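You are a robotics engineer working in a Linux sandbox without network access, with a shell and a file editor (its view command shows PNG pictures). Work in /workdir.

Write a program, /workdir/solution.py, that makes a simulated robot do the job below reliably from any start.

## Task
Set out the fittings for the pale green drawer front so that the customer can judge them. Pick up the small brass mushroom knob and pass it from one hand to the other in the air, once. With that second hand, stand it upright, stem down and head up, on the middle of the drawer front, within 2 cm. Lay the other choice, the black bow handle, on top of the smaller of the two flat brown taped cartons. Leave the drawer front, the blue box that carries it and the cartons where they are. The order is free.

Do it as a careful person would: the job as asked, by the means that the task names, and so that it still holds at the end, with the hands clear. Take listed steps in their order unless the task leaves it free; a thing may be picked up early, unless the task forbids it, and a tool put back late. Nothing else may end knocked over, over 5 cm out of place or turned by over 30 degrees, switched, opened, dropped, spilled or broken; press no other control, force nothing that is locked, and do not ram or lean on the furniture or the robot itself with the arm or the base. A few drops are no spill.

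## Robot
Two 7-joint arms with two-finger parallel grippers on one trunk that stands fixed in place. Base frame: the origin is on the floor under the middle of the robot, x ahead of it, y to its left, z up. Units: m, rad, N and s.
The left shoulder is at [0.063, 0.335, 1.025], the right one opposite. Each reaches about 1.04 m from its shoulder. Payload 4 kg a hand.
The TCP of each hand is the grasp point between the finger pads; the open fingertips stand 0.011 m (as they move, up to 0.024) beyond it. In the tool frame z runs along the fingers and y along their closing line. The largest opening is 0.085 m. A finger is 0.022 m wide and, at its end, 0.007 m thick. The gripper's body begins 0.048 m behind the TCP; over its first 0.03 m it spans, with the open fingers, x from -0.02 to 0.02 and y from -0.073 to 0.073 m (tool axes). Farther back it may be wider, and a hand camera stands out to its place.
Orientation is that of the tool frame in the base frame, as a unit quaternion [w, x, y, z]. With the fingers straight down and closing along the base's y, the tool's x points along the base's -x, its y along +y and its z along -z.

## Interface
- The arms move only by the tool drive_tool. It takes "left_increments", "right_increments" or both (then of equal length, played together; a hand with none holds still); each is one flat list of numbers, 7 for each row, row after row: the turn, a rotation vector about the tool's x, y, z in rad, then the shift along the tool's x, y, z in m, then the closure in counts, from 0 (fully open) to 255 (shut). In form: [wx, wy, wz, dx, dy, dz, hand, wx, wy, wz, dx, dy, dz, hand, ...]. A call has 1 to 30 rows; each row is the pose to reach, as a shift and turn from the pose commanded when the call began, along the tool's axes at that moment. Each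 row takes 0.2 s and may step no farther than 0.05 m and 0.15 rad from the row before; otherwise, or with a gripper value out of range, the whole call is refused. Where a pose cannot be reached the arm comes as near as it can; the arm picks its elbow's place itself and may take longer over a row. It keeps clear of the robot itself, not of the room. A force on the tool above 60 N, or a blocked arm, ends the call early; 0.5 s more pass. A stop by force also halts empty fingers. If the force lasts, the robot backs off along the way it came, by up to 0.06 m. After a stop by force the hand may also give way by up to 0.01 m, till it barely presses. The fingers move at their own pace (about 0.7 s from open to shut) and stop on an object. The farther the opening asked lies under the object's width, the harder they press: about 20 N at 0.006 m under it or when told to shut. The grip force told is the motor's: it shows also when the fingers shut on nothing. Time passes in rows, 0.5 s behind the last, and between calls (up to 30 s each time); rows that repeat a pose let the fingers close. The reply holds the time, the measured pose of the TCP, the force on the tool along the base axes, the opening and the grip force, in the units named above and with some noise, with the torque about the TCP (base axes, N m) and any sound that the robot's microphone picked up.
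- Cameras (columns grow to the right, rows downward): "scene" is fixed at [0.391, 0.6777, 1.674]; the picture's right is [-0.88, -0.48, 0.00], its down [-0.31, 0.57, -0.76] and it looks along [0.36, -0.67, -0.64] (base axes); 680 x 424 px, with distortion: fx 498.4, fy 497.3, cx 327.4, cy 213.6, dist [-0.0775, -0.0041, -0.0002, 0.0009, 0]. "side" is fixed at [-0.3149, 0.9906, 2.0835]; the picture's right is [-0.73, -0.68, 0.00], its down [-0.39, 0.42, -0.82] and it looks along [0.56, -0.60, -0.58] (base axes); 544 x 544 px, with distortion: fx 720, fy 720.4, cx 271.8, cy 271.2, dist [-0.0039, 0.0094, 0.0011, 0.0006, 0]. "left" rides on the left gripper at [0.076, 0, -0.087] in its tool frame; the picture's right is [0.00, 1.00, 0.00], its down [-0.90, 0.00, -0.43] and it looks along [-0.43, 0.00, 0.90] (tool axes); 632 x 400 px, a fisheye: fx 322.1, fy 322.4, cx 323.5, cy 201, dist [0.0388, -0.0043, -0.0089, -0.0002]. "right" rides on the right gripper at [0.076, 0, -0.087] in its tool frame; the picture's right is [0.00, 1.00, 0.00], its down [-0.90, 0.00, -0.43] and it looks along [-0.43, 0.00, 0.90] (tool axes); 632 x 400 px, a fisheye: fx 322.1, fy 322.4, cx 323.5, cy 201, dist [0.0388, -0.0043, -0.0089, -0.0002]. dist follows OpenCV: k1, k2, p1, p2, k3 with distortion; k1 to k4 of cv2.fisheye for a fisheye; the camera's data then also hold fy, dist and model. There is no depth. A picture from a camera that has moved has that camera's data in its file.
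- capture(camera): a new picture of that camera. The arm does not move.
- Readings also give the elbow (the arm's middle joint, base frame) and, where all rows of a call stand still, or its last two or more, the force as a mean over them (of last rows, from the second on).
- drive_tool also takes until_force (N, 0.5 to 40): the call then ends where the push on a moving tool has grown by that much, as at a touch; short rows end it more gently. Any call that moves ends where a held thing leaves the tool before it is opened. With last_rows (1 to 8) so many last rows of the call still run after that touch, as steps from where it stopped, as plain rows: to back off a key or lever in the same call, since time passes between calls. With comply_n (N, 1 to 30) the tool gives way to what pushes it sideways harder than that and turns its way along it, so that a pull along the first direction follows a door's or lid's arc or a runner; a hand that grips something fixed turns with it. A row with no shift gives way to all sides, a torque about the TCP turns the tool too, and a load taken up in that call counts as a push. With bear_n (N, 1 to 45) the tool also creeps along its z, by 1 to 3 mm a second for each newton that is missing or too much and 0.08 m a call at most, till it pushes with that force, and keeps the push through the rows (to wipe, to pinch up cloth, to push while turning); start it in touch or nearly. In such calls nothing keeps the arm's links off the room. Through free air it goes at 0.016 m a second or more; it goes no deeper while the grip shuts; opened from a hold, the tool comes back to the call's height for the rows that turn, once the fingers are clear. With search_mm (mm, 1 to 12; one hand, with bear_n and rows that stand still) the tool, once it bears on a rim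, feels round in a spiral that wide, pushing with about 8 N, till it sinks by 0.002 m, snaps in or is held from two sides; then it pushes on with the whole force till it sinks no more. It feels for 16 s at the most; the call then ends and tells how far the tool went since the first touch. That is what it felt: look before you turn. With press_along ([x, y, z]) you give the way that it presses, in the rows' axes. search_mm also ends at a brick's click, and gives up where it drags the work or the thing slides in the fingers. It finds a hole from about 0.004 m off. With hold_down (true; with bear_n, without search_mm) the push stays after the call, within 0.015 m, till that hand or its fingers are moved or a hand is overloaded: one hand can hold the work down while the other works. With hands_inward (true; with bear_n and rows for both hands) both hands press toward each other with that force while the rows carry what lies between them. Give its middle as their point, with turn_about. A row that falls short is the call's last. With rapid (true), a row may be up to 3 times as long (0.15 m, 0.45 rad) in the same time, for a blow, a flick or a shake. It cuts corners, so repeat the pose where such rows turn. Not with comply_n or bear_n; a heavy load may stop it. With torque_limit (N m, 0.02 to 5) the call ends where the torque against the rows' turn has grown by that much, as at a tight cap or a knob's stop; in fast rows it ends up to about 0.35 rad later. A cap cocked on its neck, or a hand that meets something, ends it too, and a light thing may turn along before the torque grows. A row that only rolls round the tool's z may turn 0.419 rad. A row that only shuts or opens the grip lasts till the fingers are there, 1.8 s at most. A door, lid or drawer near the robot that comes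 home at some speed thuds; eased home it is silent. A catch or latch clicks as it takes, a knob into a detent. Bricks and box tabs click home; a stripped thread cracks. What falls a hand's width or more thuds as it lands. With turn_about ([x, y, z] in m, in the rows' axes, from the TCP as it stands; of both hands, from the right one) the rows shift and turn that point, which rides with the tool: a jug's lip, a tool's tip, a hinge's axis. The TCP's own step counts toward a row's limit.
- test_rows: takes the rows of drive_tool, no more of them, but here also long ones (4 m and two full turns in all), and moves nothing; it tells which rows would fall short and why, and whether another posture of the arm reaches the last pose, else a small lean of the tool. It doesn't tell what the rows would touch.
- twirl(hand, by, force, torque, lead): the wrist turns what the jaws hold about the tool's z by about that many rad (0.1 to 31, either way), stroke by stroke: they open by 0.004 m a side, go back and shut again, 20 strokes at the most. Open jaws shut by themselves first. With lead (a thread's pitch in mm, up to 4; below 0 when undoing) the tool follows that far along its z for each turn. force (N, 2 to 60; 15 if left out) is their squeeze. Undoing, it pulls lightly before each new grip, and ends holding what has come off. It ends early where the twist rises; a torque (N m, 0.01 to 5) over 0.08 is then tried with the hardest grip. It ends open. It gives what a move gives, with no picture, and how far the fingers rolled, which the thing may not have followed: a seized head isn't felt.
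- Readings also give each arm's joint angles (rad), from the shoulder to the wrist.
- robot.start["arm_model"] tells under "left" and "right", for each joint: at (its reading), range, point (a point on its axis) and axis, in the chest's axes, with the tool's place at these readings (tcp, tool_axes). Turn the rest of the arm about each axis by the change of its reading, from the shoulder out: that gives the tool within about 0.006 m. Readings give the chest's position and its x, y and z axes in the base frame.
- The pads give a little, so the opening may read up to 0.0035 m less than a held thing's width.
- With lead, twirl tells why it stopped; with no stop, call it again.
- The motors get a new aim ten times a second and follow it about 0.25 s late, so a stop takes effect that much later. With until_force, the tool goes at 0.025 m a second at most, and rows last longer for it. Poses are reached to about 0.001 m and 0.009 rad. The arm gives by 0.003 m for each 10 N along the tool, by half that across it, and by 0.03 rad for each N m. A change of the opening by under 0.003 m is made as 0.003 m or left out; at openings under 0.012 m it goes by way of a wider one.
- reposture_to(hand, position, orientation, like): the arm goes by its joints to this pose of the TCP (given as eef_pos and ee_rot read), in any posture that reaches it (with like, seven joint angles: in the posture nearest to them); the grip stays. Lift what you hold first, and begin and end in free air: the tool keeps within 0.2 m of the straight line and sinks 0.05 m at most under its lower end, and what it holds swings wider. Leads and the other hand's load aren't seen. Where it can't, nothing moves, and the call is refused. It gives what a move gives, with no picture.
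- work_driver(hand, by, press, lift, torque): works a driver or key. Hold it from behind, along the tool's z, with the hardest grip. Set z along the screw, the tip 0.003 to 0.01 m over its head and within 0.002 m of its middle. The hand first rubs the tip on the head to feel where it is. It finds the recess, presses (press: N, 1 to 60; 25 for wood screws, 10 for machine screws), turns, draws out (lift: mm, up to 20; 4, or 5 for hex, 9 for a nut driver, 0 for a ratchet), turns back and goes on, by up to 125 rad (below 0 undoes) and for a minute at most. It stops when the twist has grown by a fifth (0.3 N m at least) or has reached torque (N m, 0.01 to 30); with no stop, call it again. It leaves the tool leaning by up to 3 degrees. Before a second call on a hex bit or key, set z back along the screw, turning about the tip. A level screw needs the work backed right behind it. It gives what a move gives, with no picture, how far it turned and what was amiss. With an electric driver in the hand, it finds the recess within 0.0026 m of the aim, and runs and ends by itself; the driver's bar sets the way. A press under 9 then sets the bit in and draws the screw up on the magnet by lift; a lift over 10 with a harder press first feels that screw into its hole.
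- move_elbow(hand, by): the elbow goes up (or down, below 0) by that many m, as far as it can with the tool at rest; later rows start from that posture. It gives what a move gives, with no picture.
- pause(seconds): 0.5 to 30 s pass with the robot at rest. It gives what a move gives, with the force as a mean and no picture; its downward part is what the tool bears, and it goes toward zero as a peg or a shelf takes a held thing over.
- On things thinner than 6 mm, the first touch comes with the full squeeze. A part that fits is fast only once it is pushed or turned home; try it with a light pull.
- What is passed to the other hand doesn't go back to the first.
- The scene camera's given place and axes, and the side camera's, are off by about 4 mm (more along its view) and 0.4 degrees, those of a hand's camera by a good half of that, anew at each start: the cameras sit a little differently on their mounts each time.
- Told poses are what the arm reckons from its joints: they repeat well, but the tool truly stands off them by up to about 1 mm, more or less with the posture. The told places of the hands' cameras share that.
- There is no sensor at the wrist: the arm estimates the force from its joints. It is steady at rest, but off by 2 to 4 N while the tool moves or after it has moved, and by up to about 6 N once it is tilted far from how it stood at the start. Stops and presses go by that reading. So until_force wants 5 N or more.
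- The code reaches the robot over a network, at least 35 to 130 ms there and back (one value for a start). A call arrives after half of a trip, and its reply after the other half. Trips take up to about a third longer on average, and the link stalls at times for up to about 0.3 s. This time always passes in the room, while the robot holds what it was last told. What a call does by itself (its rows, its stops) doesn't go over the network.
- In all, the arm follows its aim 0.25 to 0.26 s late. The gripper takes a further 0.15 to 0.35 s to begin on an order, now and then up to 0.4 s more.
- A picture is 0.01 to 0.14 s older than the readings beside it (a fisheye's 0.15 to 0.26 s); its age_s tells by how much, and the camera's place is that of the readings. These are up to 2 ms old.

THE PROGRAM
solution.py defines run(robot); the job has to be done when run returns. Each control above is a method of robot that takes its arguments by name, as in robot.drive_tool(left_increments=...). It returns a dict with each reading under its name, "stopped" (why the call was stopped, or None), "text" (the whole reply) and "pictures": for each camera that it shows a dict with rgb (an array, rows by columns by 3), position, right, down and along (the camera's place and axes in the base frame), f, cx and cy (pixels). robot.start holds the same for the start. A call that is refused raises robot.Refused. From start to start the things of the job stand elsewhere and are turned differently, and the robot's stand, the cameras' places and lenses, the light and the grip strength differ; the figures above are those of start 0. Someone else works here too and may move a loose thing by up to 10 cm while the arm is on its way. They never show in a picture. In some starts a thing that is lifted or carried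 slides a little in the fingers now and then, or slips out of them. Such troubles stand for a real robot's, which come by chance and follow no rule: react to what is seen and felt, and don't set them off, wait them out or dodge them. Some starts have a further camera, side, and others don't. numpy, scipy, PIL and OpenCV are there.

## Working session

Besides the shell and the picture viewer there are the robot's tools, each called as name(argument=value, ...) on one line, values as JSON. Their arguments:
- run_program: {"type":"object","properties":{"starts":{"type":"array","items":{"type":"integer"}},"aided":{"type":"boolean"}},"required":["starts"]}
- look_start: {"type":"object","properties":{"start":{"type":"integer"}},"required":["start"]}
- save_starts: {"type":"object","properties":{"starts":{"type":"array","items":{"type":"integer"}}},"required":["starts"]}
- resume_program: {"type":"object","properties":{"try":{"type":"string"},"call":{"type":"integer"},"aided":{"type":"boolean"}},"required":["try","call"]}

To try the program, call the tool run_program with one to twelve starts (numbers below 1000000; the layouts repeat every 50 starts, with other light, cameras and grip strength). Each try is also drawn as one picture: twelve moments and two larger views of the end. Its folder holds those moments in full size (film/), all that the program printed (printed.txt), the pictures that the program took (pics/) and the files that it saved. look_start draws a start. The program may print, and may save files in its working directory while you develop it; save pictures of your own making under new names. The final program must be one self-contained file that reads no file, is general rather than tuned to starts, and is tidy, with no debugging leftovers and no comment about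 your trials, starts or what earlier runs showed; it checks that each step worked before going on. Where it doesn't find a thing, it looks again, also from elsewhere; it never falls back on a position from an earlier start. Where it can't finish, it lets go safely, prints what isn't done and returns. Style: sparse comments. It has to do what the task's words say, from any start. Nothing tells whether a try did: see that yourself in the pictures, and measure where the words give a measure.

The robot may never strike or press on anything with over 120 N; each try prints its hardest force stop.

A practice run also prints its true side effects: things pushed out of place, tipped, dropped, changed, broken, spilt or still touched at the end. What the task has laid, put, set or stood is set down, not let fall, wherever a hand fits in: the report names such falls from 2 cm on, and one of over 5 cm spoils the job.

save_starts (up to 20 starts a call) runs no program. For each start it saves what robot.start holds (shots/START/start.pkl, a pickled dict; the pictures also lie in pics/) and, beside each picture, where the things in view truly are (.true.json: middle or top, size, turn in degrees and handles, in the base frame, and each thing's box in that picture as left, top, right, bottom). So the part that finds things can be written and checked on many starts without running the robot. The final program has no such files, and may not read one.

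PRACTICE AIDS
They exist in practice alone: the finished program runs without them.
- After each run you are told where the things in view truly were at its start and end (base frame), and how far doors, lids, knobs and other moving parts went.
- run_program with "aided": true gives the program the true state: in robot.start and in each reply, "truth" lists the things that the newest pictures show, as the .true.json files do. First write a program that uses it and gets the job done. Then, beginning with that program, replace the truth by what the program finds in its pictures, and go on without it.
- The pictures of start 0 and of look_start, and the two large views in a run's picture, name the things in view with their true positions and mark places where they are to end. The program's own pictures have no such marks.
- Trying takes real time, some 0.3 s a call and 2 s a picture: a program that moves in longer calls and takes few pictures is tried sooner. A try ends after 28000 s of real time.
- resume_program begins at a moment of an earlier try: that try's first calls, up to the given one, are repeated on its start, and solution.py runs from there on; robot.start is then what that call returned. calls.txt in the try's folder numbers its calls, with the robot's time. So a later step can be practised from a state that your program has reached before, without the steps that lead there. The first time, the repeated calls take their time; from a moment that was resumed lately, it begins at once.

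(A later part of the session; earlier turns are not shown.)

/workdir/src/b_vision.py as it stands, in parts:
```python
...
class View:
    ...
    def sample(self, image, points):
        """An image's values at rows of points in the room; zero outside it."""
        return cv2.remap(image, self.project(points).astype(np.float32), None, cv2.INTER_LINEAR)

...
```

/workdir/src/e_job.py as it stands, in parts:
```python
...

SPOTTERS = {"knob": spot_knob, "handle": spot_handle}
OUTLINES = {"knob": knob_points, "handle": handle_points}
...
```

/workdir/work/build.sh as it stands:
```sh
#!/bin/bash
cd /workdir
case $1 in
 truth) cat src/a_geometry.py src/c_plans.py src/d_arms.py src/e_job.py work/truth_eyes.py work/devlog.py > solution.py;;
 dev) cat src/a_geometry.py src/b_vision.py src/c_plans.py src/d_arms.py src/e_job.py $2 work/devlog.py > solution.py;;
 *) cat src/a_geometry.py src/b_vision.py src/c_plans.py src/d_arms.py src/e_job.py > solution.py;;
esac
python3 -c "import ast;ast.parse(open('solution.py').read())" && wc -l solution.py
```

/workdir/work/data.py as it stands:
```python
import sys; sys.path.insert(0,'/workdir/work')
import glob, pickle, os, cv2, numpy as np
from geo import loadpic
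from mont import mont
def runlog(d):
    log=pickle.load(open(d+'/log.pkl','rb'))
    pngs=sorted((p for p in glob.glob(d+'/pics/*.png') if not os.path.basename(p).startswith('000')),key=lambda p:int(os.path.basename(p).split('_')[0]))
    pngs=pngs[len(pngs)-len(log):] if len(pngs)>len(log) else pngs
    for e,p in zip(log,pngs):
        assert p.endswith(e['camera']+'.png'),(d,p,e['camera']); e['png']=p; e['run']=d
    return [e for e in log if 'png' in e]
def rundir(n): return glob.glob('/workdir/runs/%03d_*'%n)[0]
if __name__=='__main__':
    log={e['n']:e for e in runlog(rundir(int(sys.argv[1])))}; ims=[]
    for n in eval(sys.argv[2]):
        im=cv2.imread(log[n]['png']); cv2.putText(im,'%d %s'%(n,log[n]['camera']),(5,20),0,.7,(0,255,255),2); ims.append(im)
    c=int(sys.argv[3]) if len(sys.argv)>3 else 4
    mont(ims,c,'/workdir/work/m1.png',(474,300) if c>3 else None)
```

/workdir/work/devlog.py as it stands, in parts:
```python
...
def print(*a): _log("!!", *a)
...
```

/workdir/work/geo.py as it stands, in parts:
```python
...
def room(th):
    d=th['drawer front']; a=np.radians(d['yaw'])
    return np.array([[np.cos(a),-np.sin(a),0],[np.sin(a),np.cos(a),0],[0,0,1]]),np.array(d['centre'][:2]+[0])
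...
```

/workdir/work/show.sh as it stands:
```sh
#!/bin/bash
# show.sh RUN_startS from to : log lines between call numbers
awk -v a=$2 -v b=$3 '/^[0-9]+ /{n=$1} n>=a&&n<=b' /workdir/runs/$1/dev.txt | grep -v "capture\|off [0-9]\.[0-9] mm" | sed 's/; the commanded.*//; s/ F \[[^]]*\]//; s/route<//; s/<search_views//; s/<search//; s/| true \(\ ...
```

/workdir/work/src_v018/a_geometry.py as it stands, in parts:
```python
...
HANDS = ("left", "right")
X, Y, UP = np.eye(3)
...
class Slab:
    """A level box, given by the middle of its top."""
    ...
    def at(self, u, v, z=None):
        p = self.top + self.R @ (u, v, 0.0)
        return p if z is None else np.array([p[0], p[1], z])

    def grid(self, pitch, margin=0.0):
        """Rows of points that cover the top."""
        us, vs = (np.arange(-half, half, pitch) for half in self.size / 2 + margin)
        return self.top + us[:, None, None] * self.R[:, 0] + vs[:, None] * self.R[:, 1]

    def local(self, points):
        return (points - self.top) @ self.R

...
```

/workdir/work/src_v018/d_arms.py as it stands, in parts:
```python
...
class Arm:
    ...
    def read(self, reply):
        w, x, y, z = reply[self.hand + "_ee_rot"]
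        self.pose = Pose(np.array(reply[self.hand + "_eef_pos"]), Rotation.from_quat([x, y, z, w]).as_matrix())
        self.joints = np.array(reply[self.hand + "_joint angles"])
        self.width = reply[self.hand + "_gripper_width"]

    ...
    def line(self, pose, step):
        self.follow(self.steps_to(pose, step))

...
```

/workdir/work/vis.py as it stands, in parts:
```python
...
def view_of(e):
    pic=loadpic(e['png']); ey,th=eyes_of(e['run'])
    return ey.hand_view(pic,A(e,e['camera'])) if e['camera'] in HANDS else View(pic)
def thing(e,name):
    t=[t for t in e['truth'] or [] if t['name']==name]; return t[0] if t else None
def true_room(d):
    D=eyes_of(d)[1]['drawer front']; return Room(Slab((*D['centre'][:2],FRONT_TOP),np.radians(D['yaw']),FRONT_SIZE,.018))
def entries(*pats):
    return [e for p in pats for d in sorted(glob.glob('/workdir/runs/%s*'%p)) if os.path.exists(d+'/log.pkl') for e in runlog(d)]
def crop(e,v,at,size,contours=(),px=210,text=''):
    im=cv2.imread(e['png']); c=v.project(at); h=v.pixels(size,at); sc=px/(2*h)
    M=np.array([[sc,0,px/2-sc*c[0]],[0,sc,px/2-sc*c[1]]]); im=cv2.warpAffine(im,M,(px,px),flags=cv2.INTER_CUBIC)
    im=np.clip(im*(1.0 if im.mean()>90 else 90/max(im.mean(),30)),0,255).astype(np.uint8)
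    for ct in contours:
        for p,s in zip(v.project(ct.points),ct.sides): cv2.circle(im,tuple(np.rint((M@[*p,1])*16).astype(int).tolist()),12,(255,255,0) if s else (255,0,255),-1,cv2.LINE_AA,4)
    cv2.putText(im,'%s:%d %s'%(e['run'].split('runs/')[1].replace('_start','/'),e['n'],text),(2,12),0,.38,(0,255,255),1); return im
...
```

run_program(starts=[7,8,10,15,17,19,25,27,30,36,37,41], aided=true)

```text
start 7: the program ran to its end; ended at 95 s after 51 calls; force stops 0; side effects: none; picture: runs/019_start7/film.png
truly, at the start (base frame, m): brass knob middle [0.763, 0.422, 0.988], turned 9.0 degrees; drawer front middle [0.82, 0.18, 1.058], turned 0.0 degrees; bow handle middle [0.639, -0.359, 0.876], turned -175.0 degrees; runner kit carton middle [0.858, 0.197, 0.947], turned -90.0 degrees
truly, at the end (base frame, m): brass knob middle [0.763, 0.422, 0.988], turned 9.0 degrees; drawer front middle [0.82, 0.18, 1.058], turned 0.0 degrees; bow handle middle [0.856, -0.006, 0.991], turned -158.0 degrees; runner kit carton middle [0.858, 0.197, 0.947], turned -90.0 degrees
truly, parts that move: lunch box lid turns from 0 (shut) to 105 (open) degrees: -0 at the start, -0 to -0 on the way, -0 at the end
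['DROP 0 (-0.02, -0.285, 0)', 'Setback: dropped on purpose', 'Done.']

start 8: the program ran to its end; ended at 114 s after 63 calls; force stops 0; side effects: none; picture: runs/019_start8/film.png
truly, at the start (base frame, m): brass knob middle [0.803, 0.268, 0.988], turned 161.0 degrees; drawer front middle [0.82, 0.13, 1.058], turned 0.0 degrees; bow handle middle [0.568, -0.634, 0.876], turned 147.0 degrees; runner kit carton middle [0.858, 0.147, 0.947], turned -90.0 degrees
truly, at the end (base frame, m): brass knob middle [0.803, 0.268, 0.988], turned 161.0 degrees; drawer front middle [0.82, 0.13, 1.058], turned 0.0 degrees; bow handle middle [0.862, -0.056, 0.991], turned -160.0 degrees; runner kit carton middle [0.858, 0.147, 0.947], turned -90.0 degrees
truly, parts that move: lunch box lid turns from 0 (shut) to 105 (open) degrees: -0 at the start, -0 to -0 on the way, -0 at the end
['Setback: the handle is not where it was', 'DROP 1 (-0.03, -0.275, 35)', 'Setback: dropped on purpose', 'Done.']

start 10: the program ran to its end; ended at 172 s after 88 calls; force stops 0; side effects: none; picture: runs/019_start10/film.png
truly, at the start (base frame, m): brass knob middle [0.765, 0.249, 0.988], turned -41.0 degrees; drawer front middle [0.82, 0.08, 1.058], turned 0.0 degrees; bow handle middle [0.687, -0.489, 0.876], turned -136.0 degrees; runner kit carton middle [0.858, 0.097, 0.947], turned -90.0 degrees
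truly, at the end (base frame, m): brass knob middle [0.765, 0.249, 0.988], turned -41.0 degrees; drawer front middle [0.82, 0.08, 1.058], turned 0.0 degrees; bow handle middle [0.622, -0.146, 0.906], turned -179.0 degrees; runner kit carton middle [0.858, 0.097, 0.947], turned -90.0 degrees
truly, parts that move: lunch box lid turns from 0 (shut) to 105 (open) degrees: -0 at the start, -0 to -0 on the way, -0 at the end; oven temperature dial turns from 0 (shut) to 270 (open) degrees: 0 at the start, 0 to 0 on the way, 0 at the end; oven mode dial turns from 0 (shut) to 120 (open) degrees: 0 at the start, 0 to 0 on the way, 0 at the end
['Setback: the handle is not where it was', 'Setback: no place for the handle is within reach', 'Setback: no place for the handle is within reach', 'Setback: no place for the handle is within reach', 'Setback: no place for the handle is within reach', 'Setback: no place for the handle is within reach', 'Setback: no place for the handle is within reach', 'Setback: no place for the handle is within reach', 'Setback: no place for the handle is within reach', 'Setback: no place for the handle is within reach', 'Setback: no place for the handle is within reach', 'Not done: the handle does not lie on the small carton.']

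start 15: the program ran to its end; ended at 261 s after 167 calls; force stops 0; side effects: bow was dropped, not set down; bow handle was let fall 11 cm into its place; picture: runs/019_start15/film.png
truly, at the start (base frame, m): brass knob middle [0.796, 0.333, 0.988], turned -171.0 degrees; drawer front middle [0.77, 0.08, 1.058], turned 0.0 degrees; bow handle middle [0.693, -0.642, 0.876], turned 6.0 degrees; runner kit carton middle [0.808, 0.097, 0.947], turned -90.0 degrees
truly, at the end (base frame, m): brass knob middle [0.796, 0.333, 0.988], turned -171.0 degrees; drawer front middle [0.77, 0.08, 1.058], turned 0.0 degrees; bow handle middle [0.56, -0.171, 0.886], turned 52.0 degrees; runner kit carton middle [0.808, 0.097, 0.947], turned -90.0 degrees
truly, parts that move: lunch box lid turns from 0 (shut) to 105 (open) degrees: -0 at the start, -0 to -0 on the way, -0 at the end; oven temperature dial turns from 0 (shut) to 270 (open) degrees: 0 at the start, 0 to 0 on the way, 0 at the end
['Setback: dropped on purpose', 'Setback: the handle has moved', 'Setback: the handle has moved', 'Setback: the handle has moved', 'Setback: the handle has moved', 'Setback: the handle has moved', 'Setback: the handle has moved', 'Setback: the handle has moved', 'Setback: the handle has moved', 'Setback: the handle has moved', 'Setback: the handle has moved', 'Not done: the handle does not lie on the small carton.']

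start 17: the program ran to its end; ended at 297 s after 170 calls; force stops 0; side effects: bow was dropped, not set down; bow handle was let fall 12 cm into its place; picture: runs/019_start17/film.png
truly, at the start (base frame, m): brass knob middle [0.968, 0.243, 0.988], turned -46.0 degrees; drawer front middle [0.82, 0.03, 1.058], turned 0.0 degrees; bow handle middle [0.66, -0.563, 0.876], turned -3.0 degrees; runner kit carton middle [0.858, 0.047, 0.947], turned -90.0 degrees
truly, at the end (base frame, m): brass knob middle [0.968, 0.243, 0.988], turned -46.0 degrees; drawer front middle [0.82, 0.03, 1.058], turned 0.0 degrees; bow handle middle [0.714, -0.284, 0.886], turned -44.0 degrees; runner kit carton middle [0.858, 0.047, 0.947], turned -89.0 degrees
truly, parts that move: lunch box lid turns from 0 (shut) to 105 (open) degrees: -0 at the start, -0 to -0 on the way, -0 at the end; oven temperature dial turns from 0 (shut) to 270 (open) degrees: 0 at the start, 0 to 0 on the way, 0 at the end
['Setback: right hand: stopped in row 3 (right hand): the h', 'Setback: right hand: stopped in row 4 (right hand): the h', 'Setback: right hand: stopped in row 12 (right hand): the ', 'Setback: the grip on the handle failed', 'Setback: the grip on the handle failed', 'Setback: the grip on the handle failed', 'Setback: the handle has moved', 'Setback: the handle has moved', 'Setback: the grip on the handle failed', 'Setback: the handle has moved', 'Setback: the handle is not where it was', 'Not done: the handle does not lie on the small carton.']

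start 19: the program ran to its end; ended at 103 s after 52 calls; force stops 0; side effects: none; picture: runs/019_start19/film.png
truly, at the start (base frame, m): brass knob middle [0.847, 0.225, 0.988], turned -115.0 degrees; drawer front middle [0.82, 0.08, 1.058], turned 0.0 degrees; bow handle middle [0.486, -0.597, 0.876], turned -43.0 degrees; runner kit carton middle [0.858, 0.097, 0.947], turned -90.0 degrees
truly, at the end (base frame, m): brass knob middle [0.847, 0.225, 0.988], turned -115.0 degrees; drawer front middle [0.82, 0.08, 1.058], turned 0.0 degrees; bow handle middle [0.864, -0.111, 0.981], turned 15.0 degrees; runner kit carton middle [0.858, 0.097, 0.947], turned -90.0 degrees
truly, parts that move: lunch box lid turns from 0 (shut) to 105 (open) degrees: -0 at the start, -0 to -0 on the way, -0 at the end
['DROP 5 (-0.09, -0.27, 20)', 'Setback: dropped on purpose', 'Done.']

start 25: the program ran to its end; ended at 1537 s after 731 calls; force stops 0; side effects: bow was dropped, not set down; bow handle was let fall 23 cm into its place; picture: runs/019_start25/film.png
truly, at the start (base frame, m): brass knob middle [0.952, 0.252, 0.988], turned -116.0 degrees; drawer front middle [0.82, 0.13, 1.058], turned 0.0 degrees; bow handle middle [0.814, -0.342, 0.876], turned 171.0 degrees; runner kit carton middle [0.858, 0.147, 0.947], turned -90.0 degrees
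truly, at the end (base frame, m): brass knob middle [0.952, 0.252, 0.988], turned -116.0 degrees; drawer front middle [0.82, 0.13, 1.058], turned 0.0 degrees; bow handle middle [0.533, 0.002, 0.759], turned 5.0 degrees; runner kit carton middle [0.858, 0.147, 0.947], turned -90.0 degrees
truly, parts that move: lunch box lid turns from 0 (shut) to 105 (open) degrees: -0 at the start, -0 to -0 on the way, -0 at the end; oven temperature dial turns from 0 (shut) to 270 (open) degrees: 0 at the start, 0 to 0 on the way, 0 at the end; oven mode dial turns from 0 (shut) to 120 (open) degrees: 0 at the start, 0 to 0 on the way, 0 at the end
['Setback: the handle was not found', 'Setback: the handle was not found', 'Setback: the handle was not found', 'Setback: the handle was not found', 'Setback: the handle was not found', 'Setback: the handle is not where it was', 'Setback: the handle was not found', 'Setback: the handle is out of reach', 'Setback: the handle is out of reach', 'Setback: the handle is out of reach', 'Setback: the handle is not where it was', 'Not done: the handle does not lie on the small carton.']

start 27: the program ran to its end; ended at 105 s after 57 calls; force stops 0; side effects: none; picture: runs/019_start27/film.png
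truly, at the start (base frame, m): brass knob middle [0.911, 0.31, 0.988], turned 23.0 degrees; drawer front middle [0.77, 0.08, 1.058], turned 0.0 degrees; bow handle middle [0.579, -0.445, 0.876], turned 159.0 degrees; runner kit carton middle [0.808, 0.097, 0.947], turned -90.0 degrees
truly, at the end (base frame, m): brass knob middle [0.911, 0.31, 0.988], turned 23.0 degrees; drawer front middle [0.77, 0.08, 1.058], turned 0.0 degrees; bow handle middle [0.813, -0.104, 0.981], turned -162.0 degrees; runner kit carton middle [0.808, 0.097, 0.947], turned -90.0 degrees
truly, parts that move: lunch box lid turns from 0 (shut) to 105 (open) degrees: -0 at the start, -0 to -0 on the way, -0 at the end
['Setback: the handle is not where it was', 'DROP 7 (0.0, -0.265, 45)', 'Setback: dropped on purpose', 'Done.']

start 30: the program ran to its end; ended at 125 s after 69 calls; force stops 0; side effects: bow was dropped, not set down; bow handle was let fall 9 cm into its place; picture: runs/019_start30/film.png
truly, at the start (base frame, m): brass knob middle [0.908, 0.268, 0.988], turned 106.0 degrees; drawer front middle [0.82, 0.13, 1.058], turned 0.0 degrees; bow handle middle [0.587, -0.701, 0.876], turned 130.0 degrees; runner kit carton middle [0.858, 0.147, 0.947], turned -90.0 degrees
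truly, at the end (base frame, m): brass knob middle [0.908, 0.268, 0.988], turned 107.0 degrees; drawer front middle [0.82, 0.13, 1.058], turned 0.0 degrees; bow handle middle [0.632, -0.149, 0.902], turned -131.0 degrees; runner kit carton middle [0.858, 0.147, 0.947], turned -90.0 degrees
truly, parts that move: lunch box lid turns from 0 (shut) to 105 (open) degrees: -0 at the start, -0 to -0 on the way, -0 at the end; oven temperature dial turns from 0 (shut) to 270 (open) degrees: 0 at the start, 0 to 0 on the way, 0 at the end
['Setback: the handle has moved', 'Setback: the handle has moved', 'Setback: no place for the handle is within reach', 'Setback: no place for the handle is within reach', 'Setback: no place for the handle is within reach', 'Setback: no place for the handle is within reach', 'Setback: no place for the handle is within reach', 'Setback: no place for the handle is within reach', 'Setback: no place for the handle is within reach', 'Setback: no place for the handle is within reach', 'Setback: no place for the handle is within reach', 'Not done: the handle does not lie on the small carton.']

start 36: the program ran to its end; ended at 167 s after 99 calls; force stops 0; side effects: none; picture: runs/019_start36/film.png
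truly, at the start (base frame, m): brass knob middle [0.926, 0.362, 0.988], turned -120.0 degrees; drawer front middle [0.82, 0.13, 1.058], turned 0.0 degrees; bow handle middle [0.694, -0.434, 0.876], turned 160.0 degrees; runner kit carton middle [0.858, 0.147, 0.947], turned -90.0 degrees
truly, at the end (base frame, m): brass knob middle [0.926, 0.362, 0.988], turned -120.0 degrees; drawer front middle [0.82, 0.13, 1.058], turned 0.0 degrees; bow handle middle [0.856, -0.059, 0.981], turned -172.0 degrees; runner kit carton middle [0.858, 0.147, 0.947], turned -90.0 degrees
truly, parts that move: lunch box lid turns from 0 (shut) to 105 (open) degrees: -0 at the start, -0 to -0 on the way, -0 at the end
['Setback: right hand: stopped in row 5 (right hand): the h', 'DROP 9 (-0.06, -0.31, 50)', 'Setback: dropped on purpose', 'Setback: right hand: stopped in row 5 (right hand): the h', 'Done.']

start 37: the program ran to its end; ended at 264 s after 148 calls; force stops 0; side effects: bow handle was let fall 3 cm into its place; picture: runs/019_start37/film.png
truly, at the start (base frame, m): brass knob middle [0.92, 0.343, 0.988], turned -17.0 degrees; drawer front middle [0.82, 0.18, 1.058], turned 0.0 degrees; bow handle middle [0.785, -0.344, 0.876], turned 3.0 degrees; runner kit carton middle [0.858, 0.197, 0.947], turned -90.0 degrees
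truly, at the end (base frame, m): brass knob middle [0.92, 0.343, 0.988], turned -17.0 degrees; drawer front middle [0.825, 0.187, 1.058], turned 1.0 degrees; bow handle middle [0.736, 0.04, 0.981], turned 36.0 degrees; runner kit carton middle [0.858, 0.197, 0.947], turned -90.0 degrees
truly, parts that move: lunch box lid turns from 0 (shut) to 105 (open) degrees: -0 at the start, -0 to -0 on the way, -0 at the end; oven temperature dial turns from 0 (shut) to 270 (open) degrees: 0 at the start, 0 to 0 on the way, 0 at the end
['Setback: dropped on purpose', 'Setback: the handle has moved', 'Setback: the handle has moved', 'Setback: the handle has moved', 'Setback: the handle has moved', 'Setback: the handle has moved', 'Setback: the handle has moved', 'Setback: the handle has moved', 'Setback: the handle has moved', 'Setback: the handle has moved', 'Setback: the handle has moved', 'Not done: the handle does not lie on the small carton.']

start 41: the program ran to its end; ended at 1047 s after 520 calls; force stops 0; side effects: bow was dropped, not set down; bow handle was let fall 22 cm into its place; picture: runs/019_start41/film.png
truly, at the start (base frame, m): brass knob middle [0.762, 0.277, 0.988], turned 173.0 degrees; drawer front middle [0.82, 0.08, 1.058], turned 0.0 degrees; bow handle middle [0.782, -0.515, 0.876], turned 154.0 degrees; runner kit carton middle [0.858, 0.097, 0.947], turned -90.0 degrees
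truly, at the end (base frame, m): brass knob middle [0.762, 0.277, 0.988], turned 173.0 degrees; drawer front middle [0.82, 0.08, 1.058], turned 0.0 degrees; bow handle middle [0.512, 0.007, 0.769], turned 110.0 degrees; runner kit carton middle [0.858, 0.097, 0.947], turned -90.0 degrees
truly, parts that move: lunch box lid turns from 0 (shut) to 105 (open) degrees: -0 at the start, -0 to -0 on the way, -0 at the end; oven temperature dial turns from 0 (shut) to 270 (open) degrees: 0 at the start, 0 to 0 on the way, 0 at the end; oven mode dial turns from 0 (shut) to 120 (open) degrees: 0 at the start, 0 to 0 on the way, 0 at the end
['Setback: dropped on purpose', 'Setback: the handle is out of reach', 'Setback: the handle is out of reach', 'Setback: the handle was not found', 'Setback: the handle was not found', 'Setback: the handle was not found', 'Setback: the handle is out of reach', 'Setback: the handle is out of reach', 'Setback: the handle is out of reach', 'Setback: the handle was not found', 'Setback: the handle is out of reach', 'Not done: the handle does not lie on the small carton.']
```

```bash
cd /workdir/work; cat > t35.py <<'E'
from vis import *
ims=[]
for d in sorted(glob.glob('/workdir/runs/%s_*'%sys.argv[1]),key=lambda d:int(d.split('start')[1])):
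    L=open(d+'/dev.txt').read().split('\n'); k=[i for i,l in enumerate(L) if 'DROP' in l]
    if not k: continue
    n=[int(l.split()[0]) for l in L[:k[0]] if l[:1].isdigit()][-1]
    es=[e for e in runlog(d) if e['n']>n and e['camera'] in HANDS and thing(e,'bow handle')]
    e=es[1]; t=thing(e,'bow handle'); room=true_room(d)
    print(d[-9:],n,L[k[0]][8:],room.front.local(np.array(t['centre']))[:2],t['centre'][2],t['tilt'],t['yaw'],t.get('foot_top_z'))
    ims.append(crop(e,view_of(e),np.array(t['centre']),.13,px=300))
while len(ims)%4: ims.append(ims[0]*0)
cv2.imwrite('/tmp/m.png',np.vstack([np.hstack(ims[i:i+4]) for i in range(0,len(ims),4)]))
E
python3 t35.py 019
```

```text
19_start7 25 0 (-0.02, -0.285, 0) [ 0.024 -0.386] 0.886 90 -146.0 [0.87, 0.902]
19_start8 34 1 (-0.03, -0.275, 35) [ 0.092 -0.338] 0.886 90 178.0 [0.87, 0.902]
9_start10 25 2 (-0.11, -0.22, 0) [-0.198 -0.226] 0.906 24 -179.0 [0.87, 0.941]
9_start15 42 3 (-0.15, -0.25, 10) [-0.21  -0.251] 0.886 90 52.0 [0.87, 0.902]
9_start17 26 4 (-0.05, -0.3, -30) [-0.087 -0.318] 0.886 90 -12.0 [0.87, 0.902]
9_start19 27 5 (-0.09, -0.27, 20) [-0.093 -0.259] 0.981 0 34.0 [0.975, 0.987]
9_start25 25 6 (-0.13, -0.17, -10) [-0.287 -0.128] 0.759 180 5.0 [0.753, 0.765]
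9_start27 32 7 (0.0, -0.265, 45) [ 0.008 -0.271] 0.981 0 -116.0 [0.975, 0.987]
9_start30 28 8 (-0.19, -0.27, 0) [-0.189 -0.279] 0.902 21 -131.0 [0.87, 0.935]
9_start36 42 9 (-0.06, -0.31, 50) [-0.062 -0.288] 0.931 131 -157.0 [0.87, 0.993]
9_start37 30 10 (-0.08, -0.15, 25) [-0.084 -0.14 ] 0.981 0 36.0 [0.975, 0.987]
9_start41 33 11 (-0.23, -0.16, 30) [-0.308 -0.073] 0.769 90 110.0 [0.753, 0.785]
```

View /tmp/m.png

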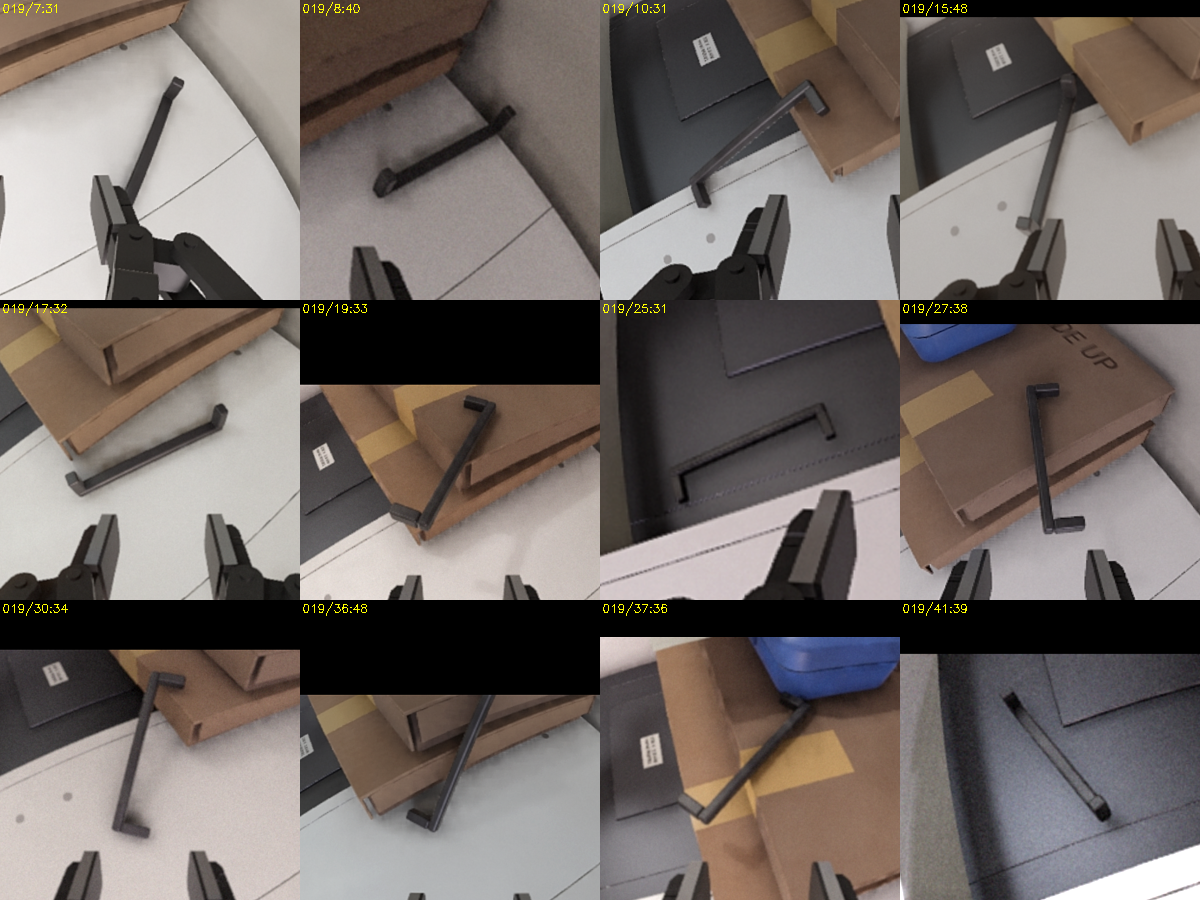

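```bash
cd /workdir; for a in "10 26 45" "15 43 62" "17 27 36" "17 66 100" "37 31 50"; do set -- $a; echo "=== $a"; work/show.sh 019_start$1 $2 $3 | grep -v "measured\|go<look_at\|jaws<" | sed 's/ q \[[^]]*\]//; s/spot_handle//' | cut -c1-190 | head -19; done
```

```text
=== 10 26 45
!! Setback: dropped on purpose
     None T[0.622, -0.146, 0.906] tilt 24 yaw -179.0 [[0.74, 0.7], [0.81, 0.77]]
     at [0.607 0.47  0.936] yaw -0 slope 0 pz -1.0 | err [-14.9 615.6  30. ] T[0.622, -0.146, 0.906] tilt 24 yaw -179.0 [[1.09, 1.0]]
33 t64 R rest<go 12 [0.478, -0.397, 1.305] w41.3   cpu 1.6
     None T[0.622, -0.146, 0.906] tilt 24 yaw -179.0 [[0.83, 0.76], [0.56, 1.0]]
     None T[0.622, -0.146, 0.906] tilt 24 yaw -179.0 [[0.8, 1.0]]
     None T[0.622, -0.146, 0.906] tilt 24 yaw -179.0 [[0.76, 1.0]]
     None T[0.622, -0.146, 0.906] tilt 24 yaw -179.0 [[1.42, 0.67]]
=== 15 43 62
!! Setback: dropped on purpose
     at [ 0.56  -0.17   0.886] yaw 53 slope 0 pz 1.0 | err [-0.1  1.1  0. ] T[0.56, -0.171, 0.886] tilt 90 yaw 52.0 [[0.98, 0.93], [0.79, 0.71]]
49 t84 R go<pick 5 [0.539, -0.197, 0.962] w41.9   cpu 2.3
    guess at [ 0.56  -0.17   0.886] yaw 53 slope 0 pz 1.0 | err [0.  1.1 0. ] T[0.56, -0.171, 0.886] tilt 90 yaw 52.0 [[1.17, 1.0]]
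51 t86 R line<pick 6 [0.549, -0.184, 0.925] w41.9   
    guess at [ 0.565 -0.165  0.886] yaw 53 slope 0 pz 1.0 | err [4.5 6.3 0. ] T[0.56, -0.171, 0.886] tilt 90 yaw 52.0 [[1.23, 1.0]]
53 t89 R touch<reach<pick 10 [0.562, -0.169, 0.898] w41.9   
    guess at [ 0.551 -0.182  0.886] yaw 53 slope 0 pz 1.0 | err [ -8.7 -10.8   0. ] T[0.56, -0.171, 0.886] tilt 90 yaw 52.0 [[1.22, 0.67]]
!! Setback: the handle has moved
55 t91 R withdraw<back_off 8 [0.548, -0.186, 0.943] w41.9   
     None T[0.56, -0.171, 0.886] tilt 90 yaw 52.0 [[0.99, 1.0], [1.18, 0.72]]
     at [ 0.559 -0.171  0.886] yaw 52 slope 0 pz 1.0 | err [-1.1  0.3  0. ] T[0.56, -0.171, 0.886] tilt 90 yaw 52.0 [[1.45, 1.0]]
=== 17 27 36
!! Setback: dropped on purpose
     at [ 0.734 -0.288  0.886] yaw 168 slope 0 pz 1.0 | err [1.  0.4 0. ] T[0.733, -0.288, 0.886] tilt 90 yaw -12.0 [[1.47, 1.0], [1.48, 1.0]]
33 t62 R go<pick 5 [0.673, -0.322, 0.934] w42.5   cpu 2.9
    guess at [ 0.734 -0.287  0.886] yaw 168 slope 0 pz 1.0 | err [1.4 1.  0. ] T[0.733, -0.288, 0.886] tilt 90 yaw -12.0 [[1.48, 0.73]]
35 t63 R line<pick 6 [0.703, -0.306, 0.912] w42.5   
    guess at [ 0.735 -0.288  0.886] yaw 169 slope 0 pz 1.0 | err [2.1 0.4 0. ] T[0.733, -0.288, 0.886] tilt 90 yaw -12.0 [[1.43, 0.61]]
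=== 17 66 100
    guess at [ 0.734 -0.283  0.886] yaw 23 slope 0 pz 1.0 | err [ 0.9 -0.   0. ] T[0.733, -0.283, 0.886] tilt 90 yaw 23.0 [[1.42, 1.0]]
67 t108 R line<pick 5 [0.706, -0.304, 0.915] w41.1   
    guess at [ 0.734 -0.283  0.886] yaw 23 slope 0 pz 1.0 | err [ 1.3 -0.1  0. ] T[0.733, -0.283, 0.886] tilt 90 yaw 23.0 [[1.33, 1.0]]
69 t110 R touch<reach<pick 9 [0.725, -0.29, 0.896] w41.1   
    guess at [ 0.735 -0.283  0.886] yaw 23 slope 0 pz 1.0 | err [2.3 0.4 0. ] T[0.733, -0.283, 0.886] tilt 90 yaw 23.0 [[1.46, 0.69]]
71 t111 R touch<reach<pick 2 [0.726, -0.29, 0.896] w41.1   
73 t114 R grip<pick 2 [0.728, -0.293, 0.898] w13.6   
74 t115 R line<carry<lay_handle<_lay_once 5 [0.727, -0.293, 0.912] w13.3   
75 t118 R go<carry 21 [0.735, -0.246, 1.002] w0.0 STOP stopped in row 12 (right hand): the held thing left the tool
!! Setback: right hand: stopped in row 12 (right hand): the held thing left the tool
77 t122 R withdraw<back_off 8 [0.7, -0.262, 1.034] w0.0   
     at [ 0.725 -0.282  0.886] yaw 165 slope 0 pz 1.0 | err [ 1.2 -0.1  0. ] T[0.724, -0.282, 0.886] tilt 90 yaw -15.0 [[1.32, 0.95], [1.35, 0.95]]
83 t137 R go<pick 18 [0.733, -0.295, 0.966] w41.1   cpu 2.5
    guess at [ 0.725 -0.283  0.886] yaw 165 slope 0 pz 1.0 | err [ 1.1 -0.9  0. ] T[0.724, -0.282, 0.886] tilt 90 yaw -15.0 [[1.29, 0.71]]
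85 t139 R line<pick 5 [0.729, -0.288, 0.926] w41.1   
    guess at [ 0.725 -0.282  0.886] yaw 165 slope 0 pz 1.0 | err [ 1.  -0.3  0. ] T[0.724, -0.282, 0.886] tilt 90 yaw -15.0 [[1.29, 0.67]]
87 t141 R touch<reach<pick 9 [0.726, -0.284, 0.897] w41.1   
    guess at [ 0.725 -0.282  0.886] yaw 165 slope 0 pz 1.0 | err [ 1.  -0.5  0. ] T[0.724, -0.282, 0.886] tilt 90 yaw -15.0 [[1.12, 0.68]]
90 t144 R grip<pick 2 [0.723, -0.286, 0.897] w20.4   
=== 37 31 50
!! Setback: dropped on purpose
     at [0.736 0.04  0.981] yaw 36 slope 0 pz 0.0 | err [-0.5  0.3  0. ] T[0.736, 0.04, 0.981] tilt 0 yaw 36.0 [[1.16, 0.89], [1.21, 0.86]]
38 t72 R rest<go 14 [0.478, -0.396, 1.305] w42.5   
39 t77 R unwind<rest<go<pick 0 [0.478, -0.396, 1.305] w42.5   
40 t79 L go<pick 6 [0.615, 0.42, 1.224] w41.8   
41 t83 L go<pick 16 [0.694, -0.005, 1.051] w41.8   
    guess at [0.737 0.041 0.981] yaw 37 slope 0 pz 0.0 | err [0.9 1.1 0. ] T[0.736, 0.04, 0.981] tilt 0 yaw 36.0 [[1.2, 0.88]]
43 t85 L line<pick 6 [0.718, 0.013, 1.022] w41.8   
    guess at [0.736 0.041 0.981] yaw 36 slope 0 pz 0.0 | err [0.5 0.6 0. ] T[0.736, 0.04, 0.981] tilt 0 yaw 36.0 [[1.12, 0.87]]
45 t87 L touch<reach<pick 9 [0.734, 0.025, 1.001] w41.8   
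    guess at [0.744 0.046 0.981] yaw 36 slope 0 pz 0.0 | err [8.4 6.1 0. ] T[0.736, 0.04, 0.981] tilt 0 yaw 36.0 [[1.26, 0.54]]
!! Setback: the handle has moved
47 t90 L withdraw<back_off 8 [0.705, 0.004, 1.037] w41.8   
```

```bash
cd /workdir; for a in "10 60 90" "30 29 69" "36 43 66"; do set -- $a; echo "=== $a"; work/show.sh 019_start$1 $2 $3 | grep -v "measured\|go<look_at\|jaws<\|no place\|rest<" | sed 's/ q \[[^]]*\]//; s/spot_handle//' | cut -c1-170 | tail -14; done; cd work; python3 - <<'E'
from vis import *
es=[e for e in entries('019_start25') if e['camera']=='right' and 25<e['n']<200]
room=true_room(es[0]['run'])
best=min(es,key=lambda e:np.linalg.norm(view_of(e).eye-room.oven.at(-.15,-.05)-.3*UP) if e['n']%3==0 else 9)
v=view_of(best); print(best['n'],v.eye)
im=cv2.imread(best['png']); outs=[]
for z in (.753,.768):
    g=Slab(room.front.at(-.2,.05,z),0,(.6,.8),0).grid(.0015)
    o=v.sample(im,g)[::-1,::-1]; o=np.clip(o*1.8,0,255).astype(np.uint8).copy()
    for u in np.arange(-.5,.11,.1): y=int((.1-u)/.0015); cv2.line(o,(0,y),(12,y),(0,255,255)); cv2.putText(o,'%.1f'%u,(12,y+4),0,.35,(0,255,255))
    for w in np.arange(-.3,.45,.1): x=int((.45-w)/.0015); cv2.line(o,(x,0),(x,12),(0,255,255)); cv2.putText(o,'%.1f'%w,(x-8,22),0,.35,(0,255,255))
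    outs.append(o)
cv2.imwrite('/tmp/m.png',np.hstack([outs[0],im]))
E
```

```text
=== 10 60 90
     None T[0.622, -0.146, 0.906] tilt 24 yaw -179.0 [[0.8, 1.0]]
     None T[0.622, -0.146, 0.906] tilt 24 yaw -179.0 [[0.76, 1.0]]
     None T[0.622, -0.146, 0.906] tilt 24 yaw -179.0 [[1.43, 0.67]]
     at [ 0.623 -0.144  0.908] yaw -179 slope -24 pz 0.2 | err [1.2 1.8 2. ] T[0.622, -0.146, 0.906] tilt 24 yaw -179.0 [[0.97, 0.55], [1.34, 0.91]]
77 t157 R go<pick 11 [0.638, -0.132, 0.992] w41.3   cpu 3.9
    guess at [ 0.625 -0.146  0.908] yaw -179 slope -24 pz 0.2 | err [3.2 0.3 2. ] T[0.622, -0.146, 0.906] tilt 24 yaw -179.0 [[0.96, 1.0]]
79 t158 R line<pick 5 [0.634, -0.134, 0.952] w41.3   
    guess at [ 0.624 -0.146  0.908] yaw -179 slope -24 pz 0.2 | err [2.4 0.3 2. ] T[0.622, -0.146, 0.906] tilt 24 yaw -179.0 [[0.77, 1.0]]
81 t161 R touch<reach<pick 9 [0.628, -0.134, 0.922] w41.3   
    guess None T[0.622, -0.146, 0.906] tilt 24 yaw -179.0 [[0.59, 1.0]]
84 t163 R grip<pick 2 [0.628, -0.134, 0.922] w8.9   
85 t165 R touch<lower<let_go 2 [0.628, -0.134, 0.922] w8.9   
87 t169 R withdraw<lower<let_go 9 [0.639, -0.134, 0.989] w44.3   
!! Not done: the handle does not lie on the small carton.
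=== 30 29 69
!! Setback: the handle has moved
52 t96 R withdraw<back_off 8 [0.634, -0.128, 0.971] w42.2   
     at [ 0.632 -0.148  0.903] yaw 49 slope 19 pz 0.0 | err [1.2 1.2 0.9] T[0.631, -0.149, 0.902] tilt 21 yaw -131.0 [[0.81, 0.68], [1.13, 1.0]]
57 t107 R go<pick 10 [0.633, -0.13, 0.988] w42.2   cpu 3.5
    guess at [ 0.637 -0.143  0.903] yaw 49 slope 19 pz 0.0 | err [6.  6.2 0.9] T[0.631, -0.149, 0.902] tilt 21 yaw -131.0 [[0.86, 1.0]]
59 t109 R line<pick 5 [0.633, -0.129, 0.949] w42.2   
    guess at [ 0.636 -0.144  0.903] yaw 49 slope 19 pz 0.0 | err [4.9 4.5 0.9] T[0.631, -0.149, 0.902] tilt 21 yaw -131.0 [[0.7, 1.0]]
61 t112 R touch<reach<pick 9 [0.629, -0.135, 0.919] w42.2   
    guess at [ 0.632 -0.149  0.903] yaw 49 slope 19 pz 0.0 | err [0.9 0.1 0.9] T[0.631, -0.149, 0.902] tilt 21 yaw -131.0 [[0.72, 1.0]]
63 t113 R touch<reach<pick 3 [0.625, -0.14, 0.919] w42.2   
65 t116 R grip<pick 2 [0.625, -0.14, 0.919] w8.7   
66 t117 R touch<lower<let_go 2 [0.625, -0.139, 0.919] w8.7   
68 t121 R withdraw<lower<let_go 9 [0.633, -0.13, 0.986] w44.1   
!! Not done: the handle does not lie on the small carton.
=== 36 43 66
49 t82 R go<pick 4 [0.717, -0.228, 0.976] w42.4   cpu 2.7
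    guess at [ 0.757 -0.159  0.933] yaw 21 slope 50 pz 0.1 | err [-1.2 -1.4  2. ] T[0.758, -0.158, 0.931] tilt 131 yaw -157.0 [[1.16, 0.83]]
51 t84 R line<pick 6 [0.739, -0.2, 0.956] w42.4   
    guess at [ 0.756 -0.16   0.933] yaw 22 slope 50 pz 0.1 | err [-1.6 -1.8  2. ] T[0.758, -0.158, 0.931] tilt 131 yaw -157.0 [[1.15, 0.84]]
53 t87 R touch<reach<pick 9 [0.754, -0.18, 0.94] w42.1   
    guess at [ 0.757 -0.159  0.933] yaw 22 slope 50 pz 0.1 | err [-0.9 -1.2  2. ] T[0.758, -0.158, 0.931] tilt 131 yaw -157.0 [[1.1, 0.85]]
56 t90 R grip<pick 2 [0.756, -0.184, 0.943] w8.9   
57 t92 R line<carry<lay_handle<_lay_once 5 [0.754, -0.18, 0.959] w8.9   
58 t96 R go<carry 18 [0.712, -0.464, 0.913] w8.9   
59 t98 R touch<lower<lay_handle<_lay_once 9 [0.712, -0.464, 0.895] w8.9   
61 t102 R withdraw<lower<lay_handle<_lay_once 9 [0.704, -0.461, 0.963] w30.0   
     at [ 0.716 -0.451  0.876] yaw 169 slope 0 pz 0.0 | err [0.2 0.7 0. ] T[0.716, -0.452, 0.876] tilt 180 yaw 169.0 [[1.46, 1.0]]
65 t109 R go<pick 6 [0.667, -0.454, 0.954] w42.1   
    guess at [ 0.717 -0.452  0.876] yaw 169 slope 0 pz 0.0 | err [0.6 0.1 0. ] T[0.716, -0.452, 0.876] tilt 180 yaw 169.0 [[1.28, 1.0]]
147 [0.521 0.008 1.028]
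```

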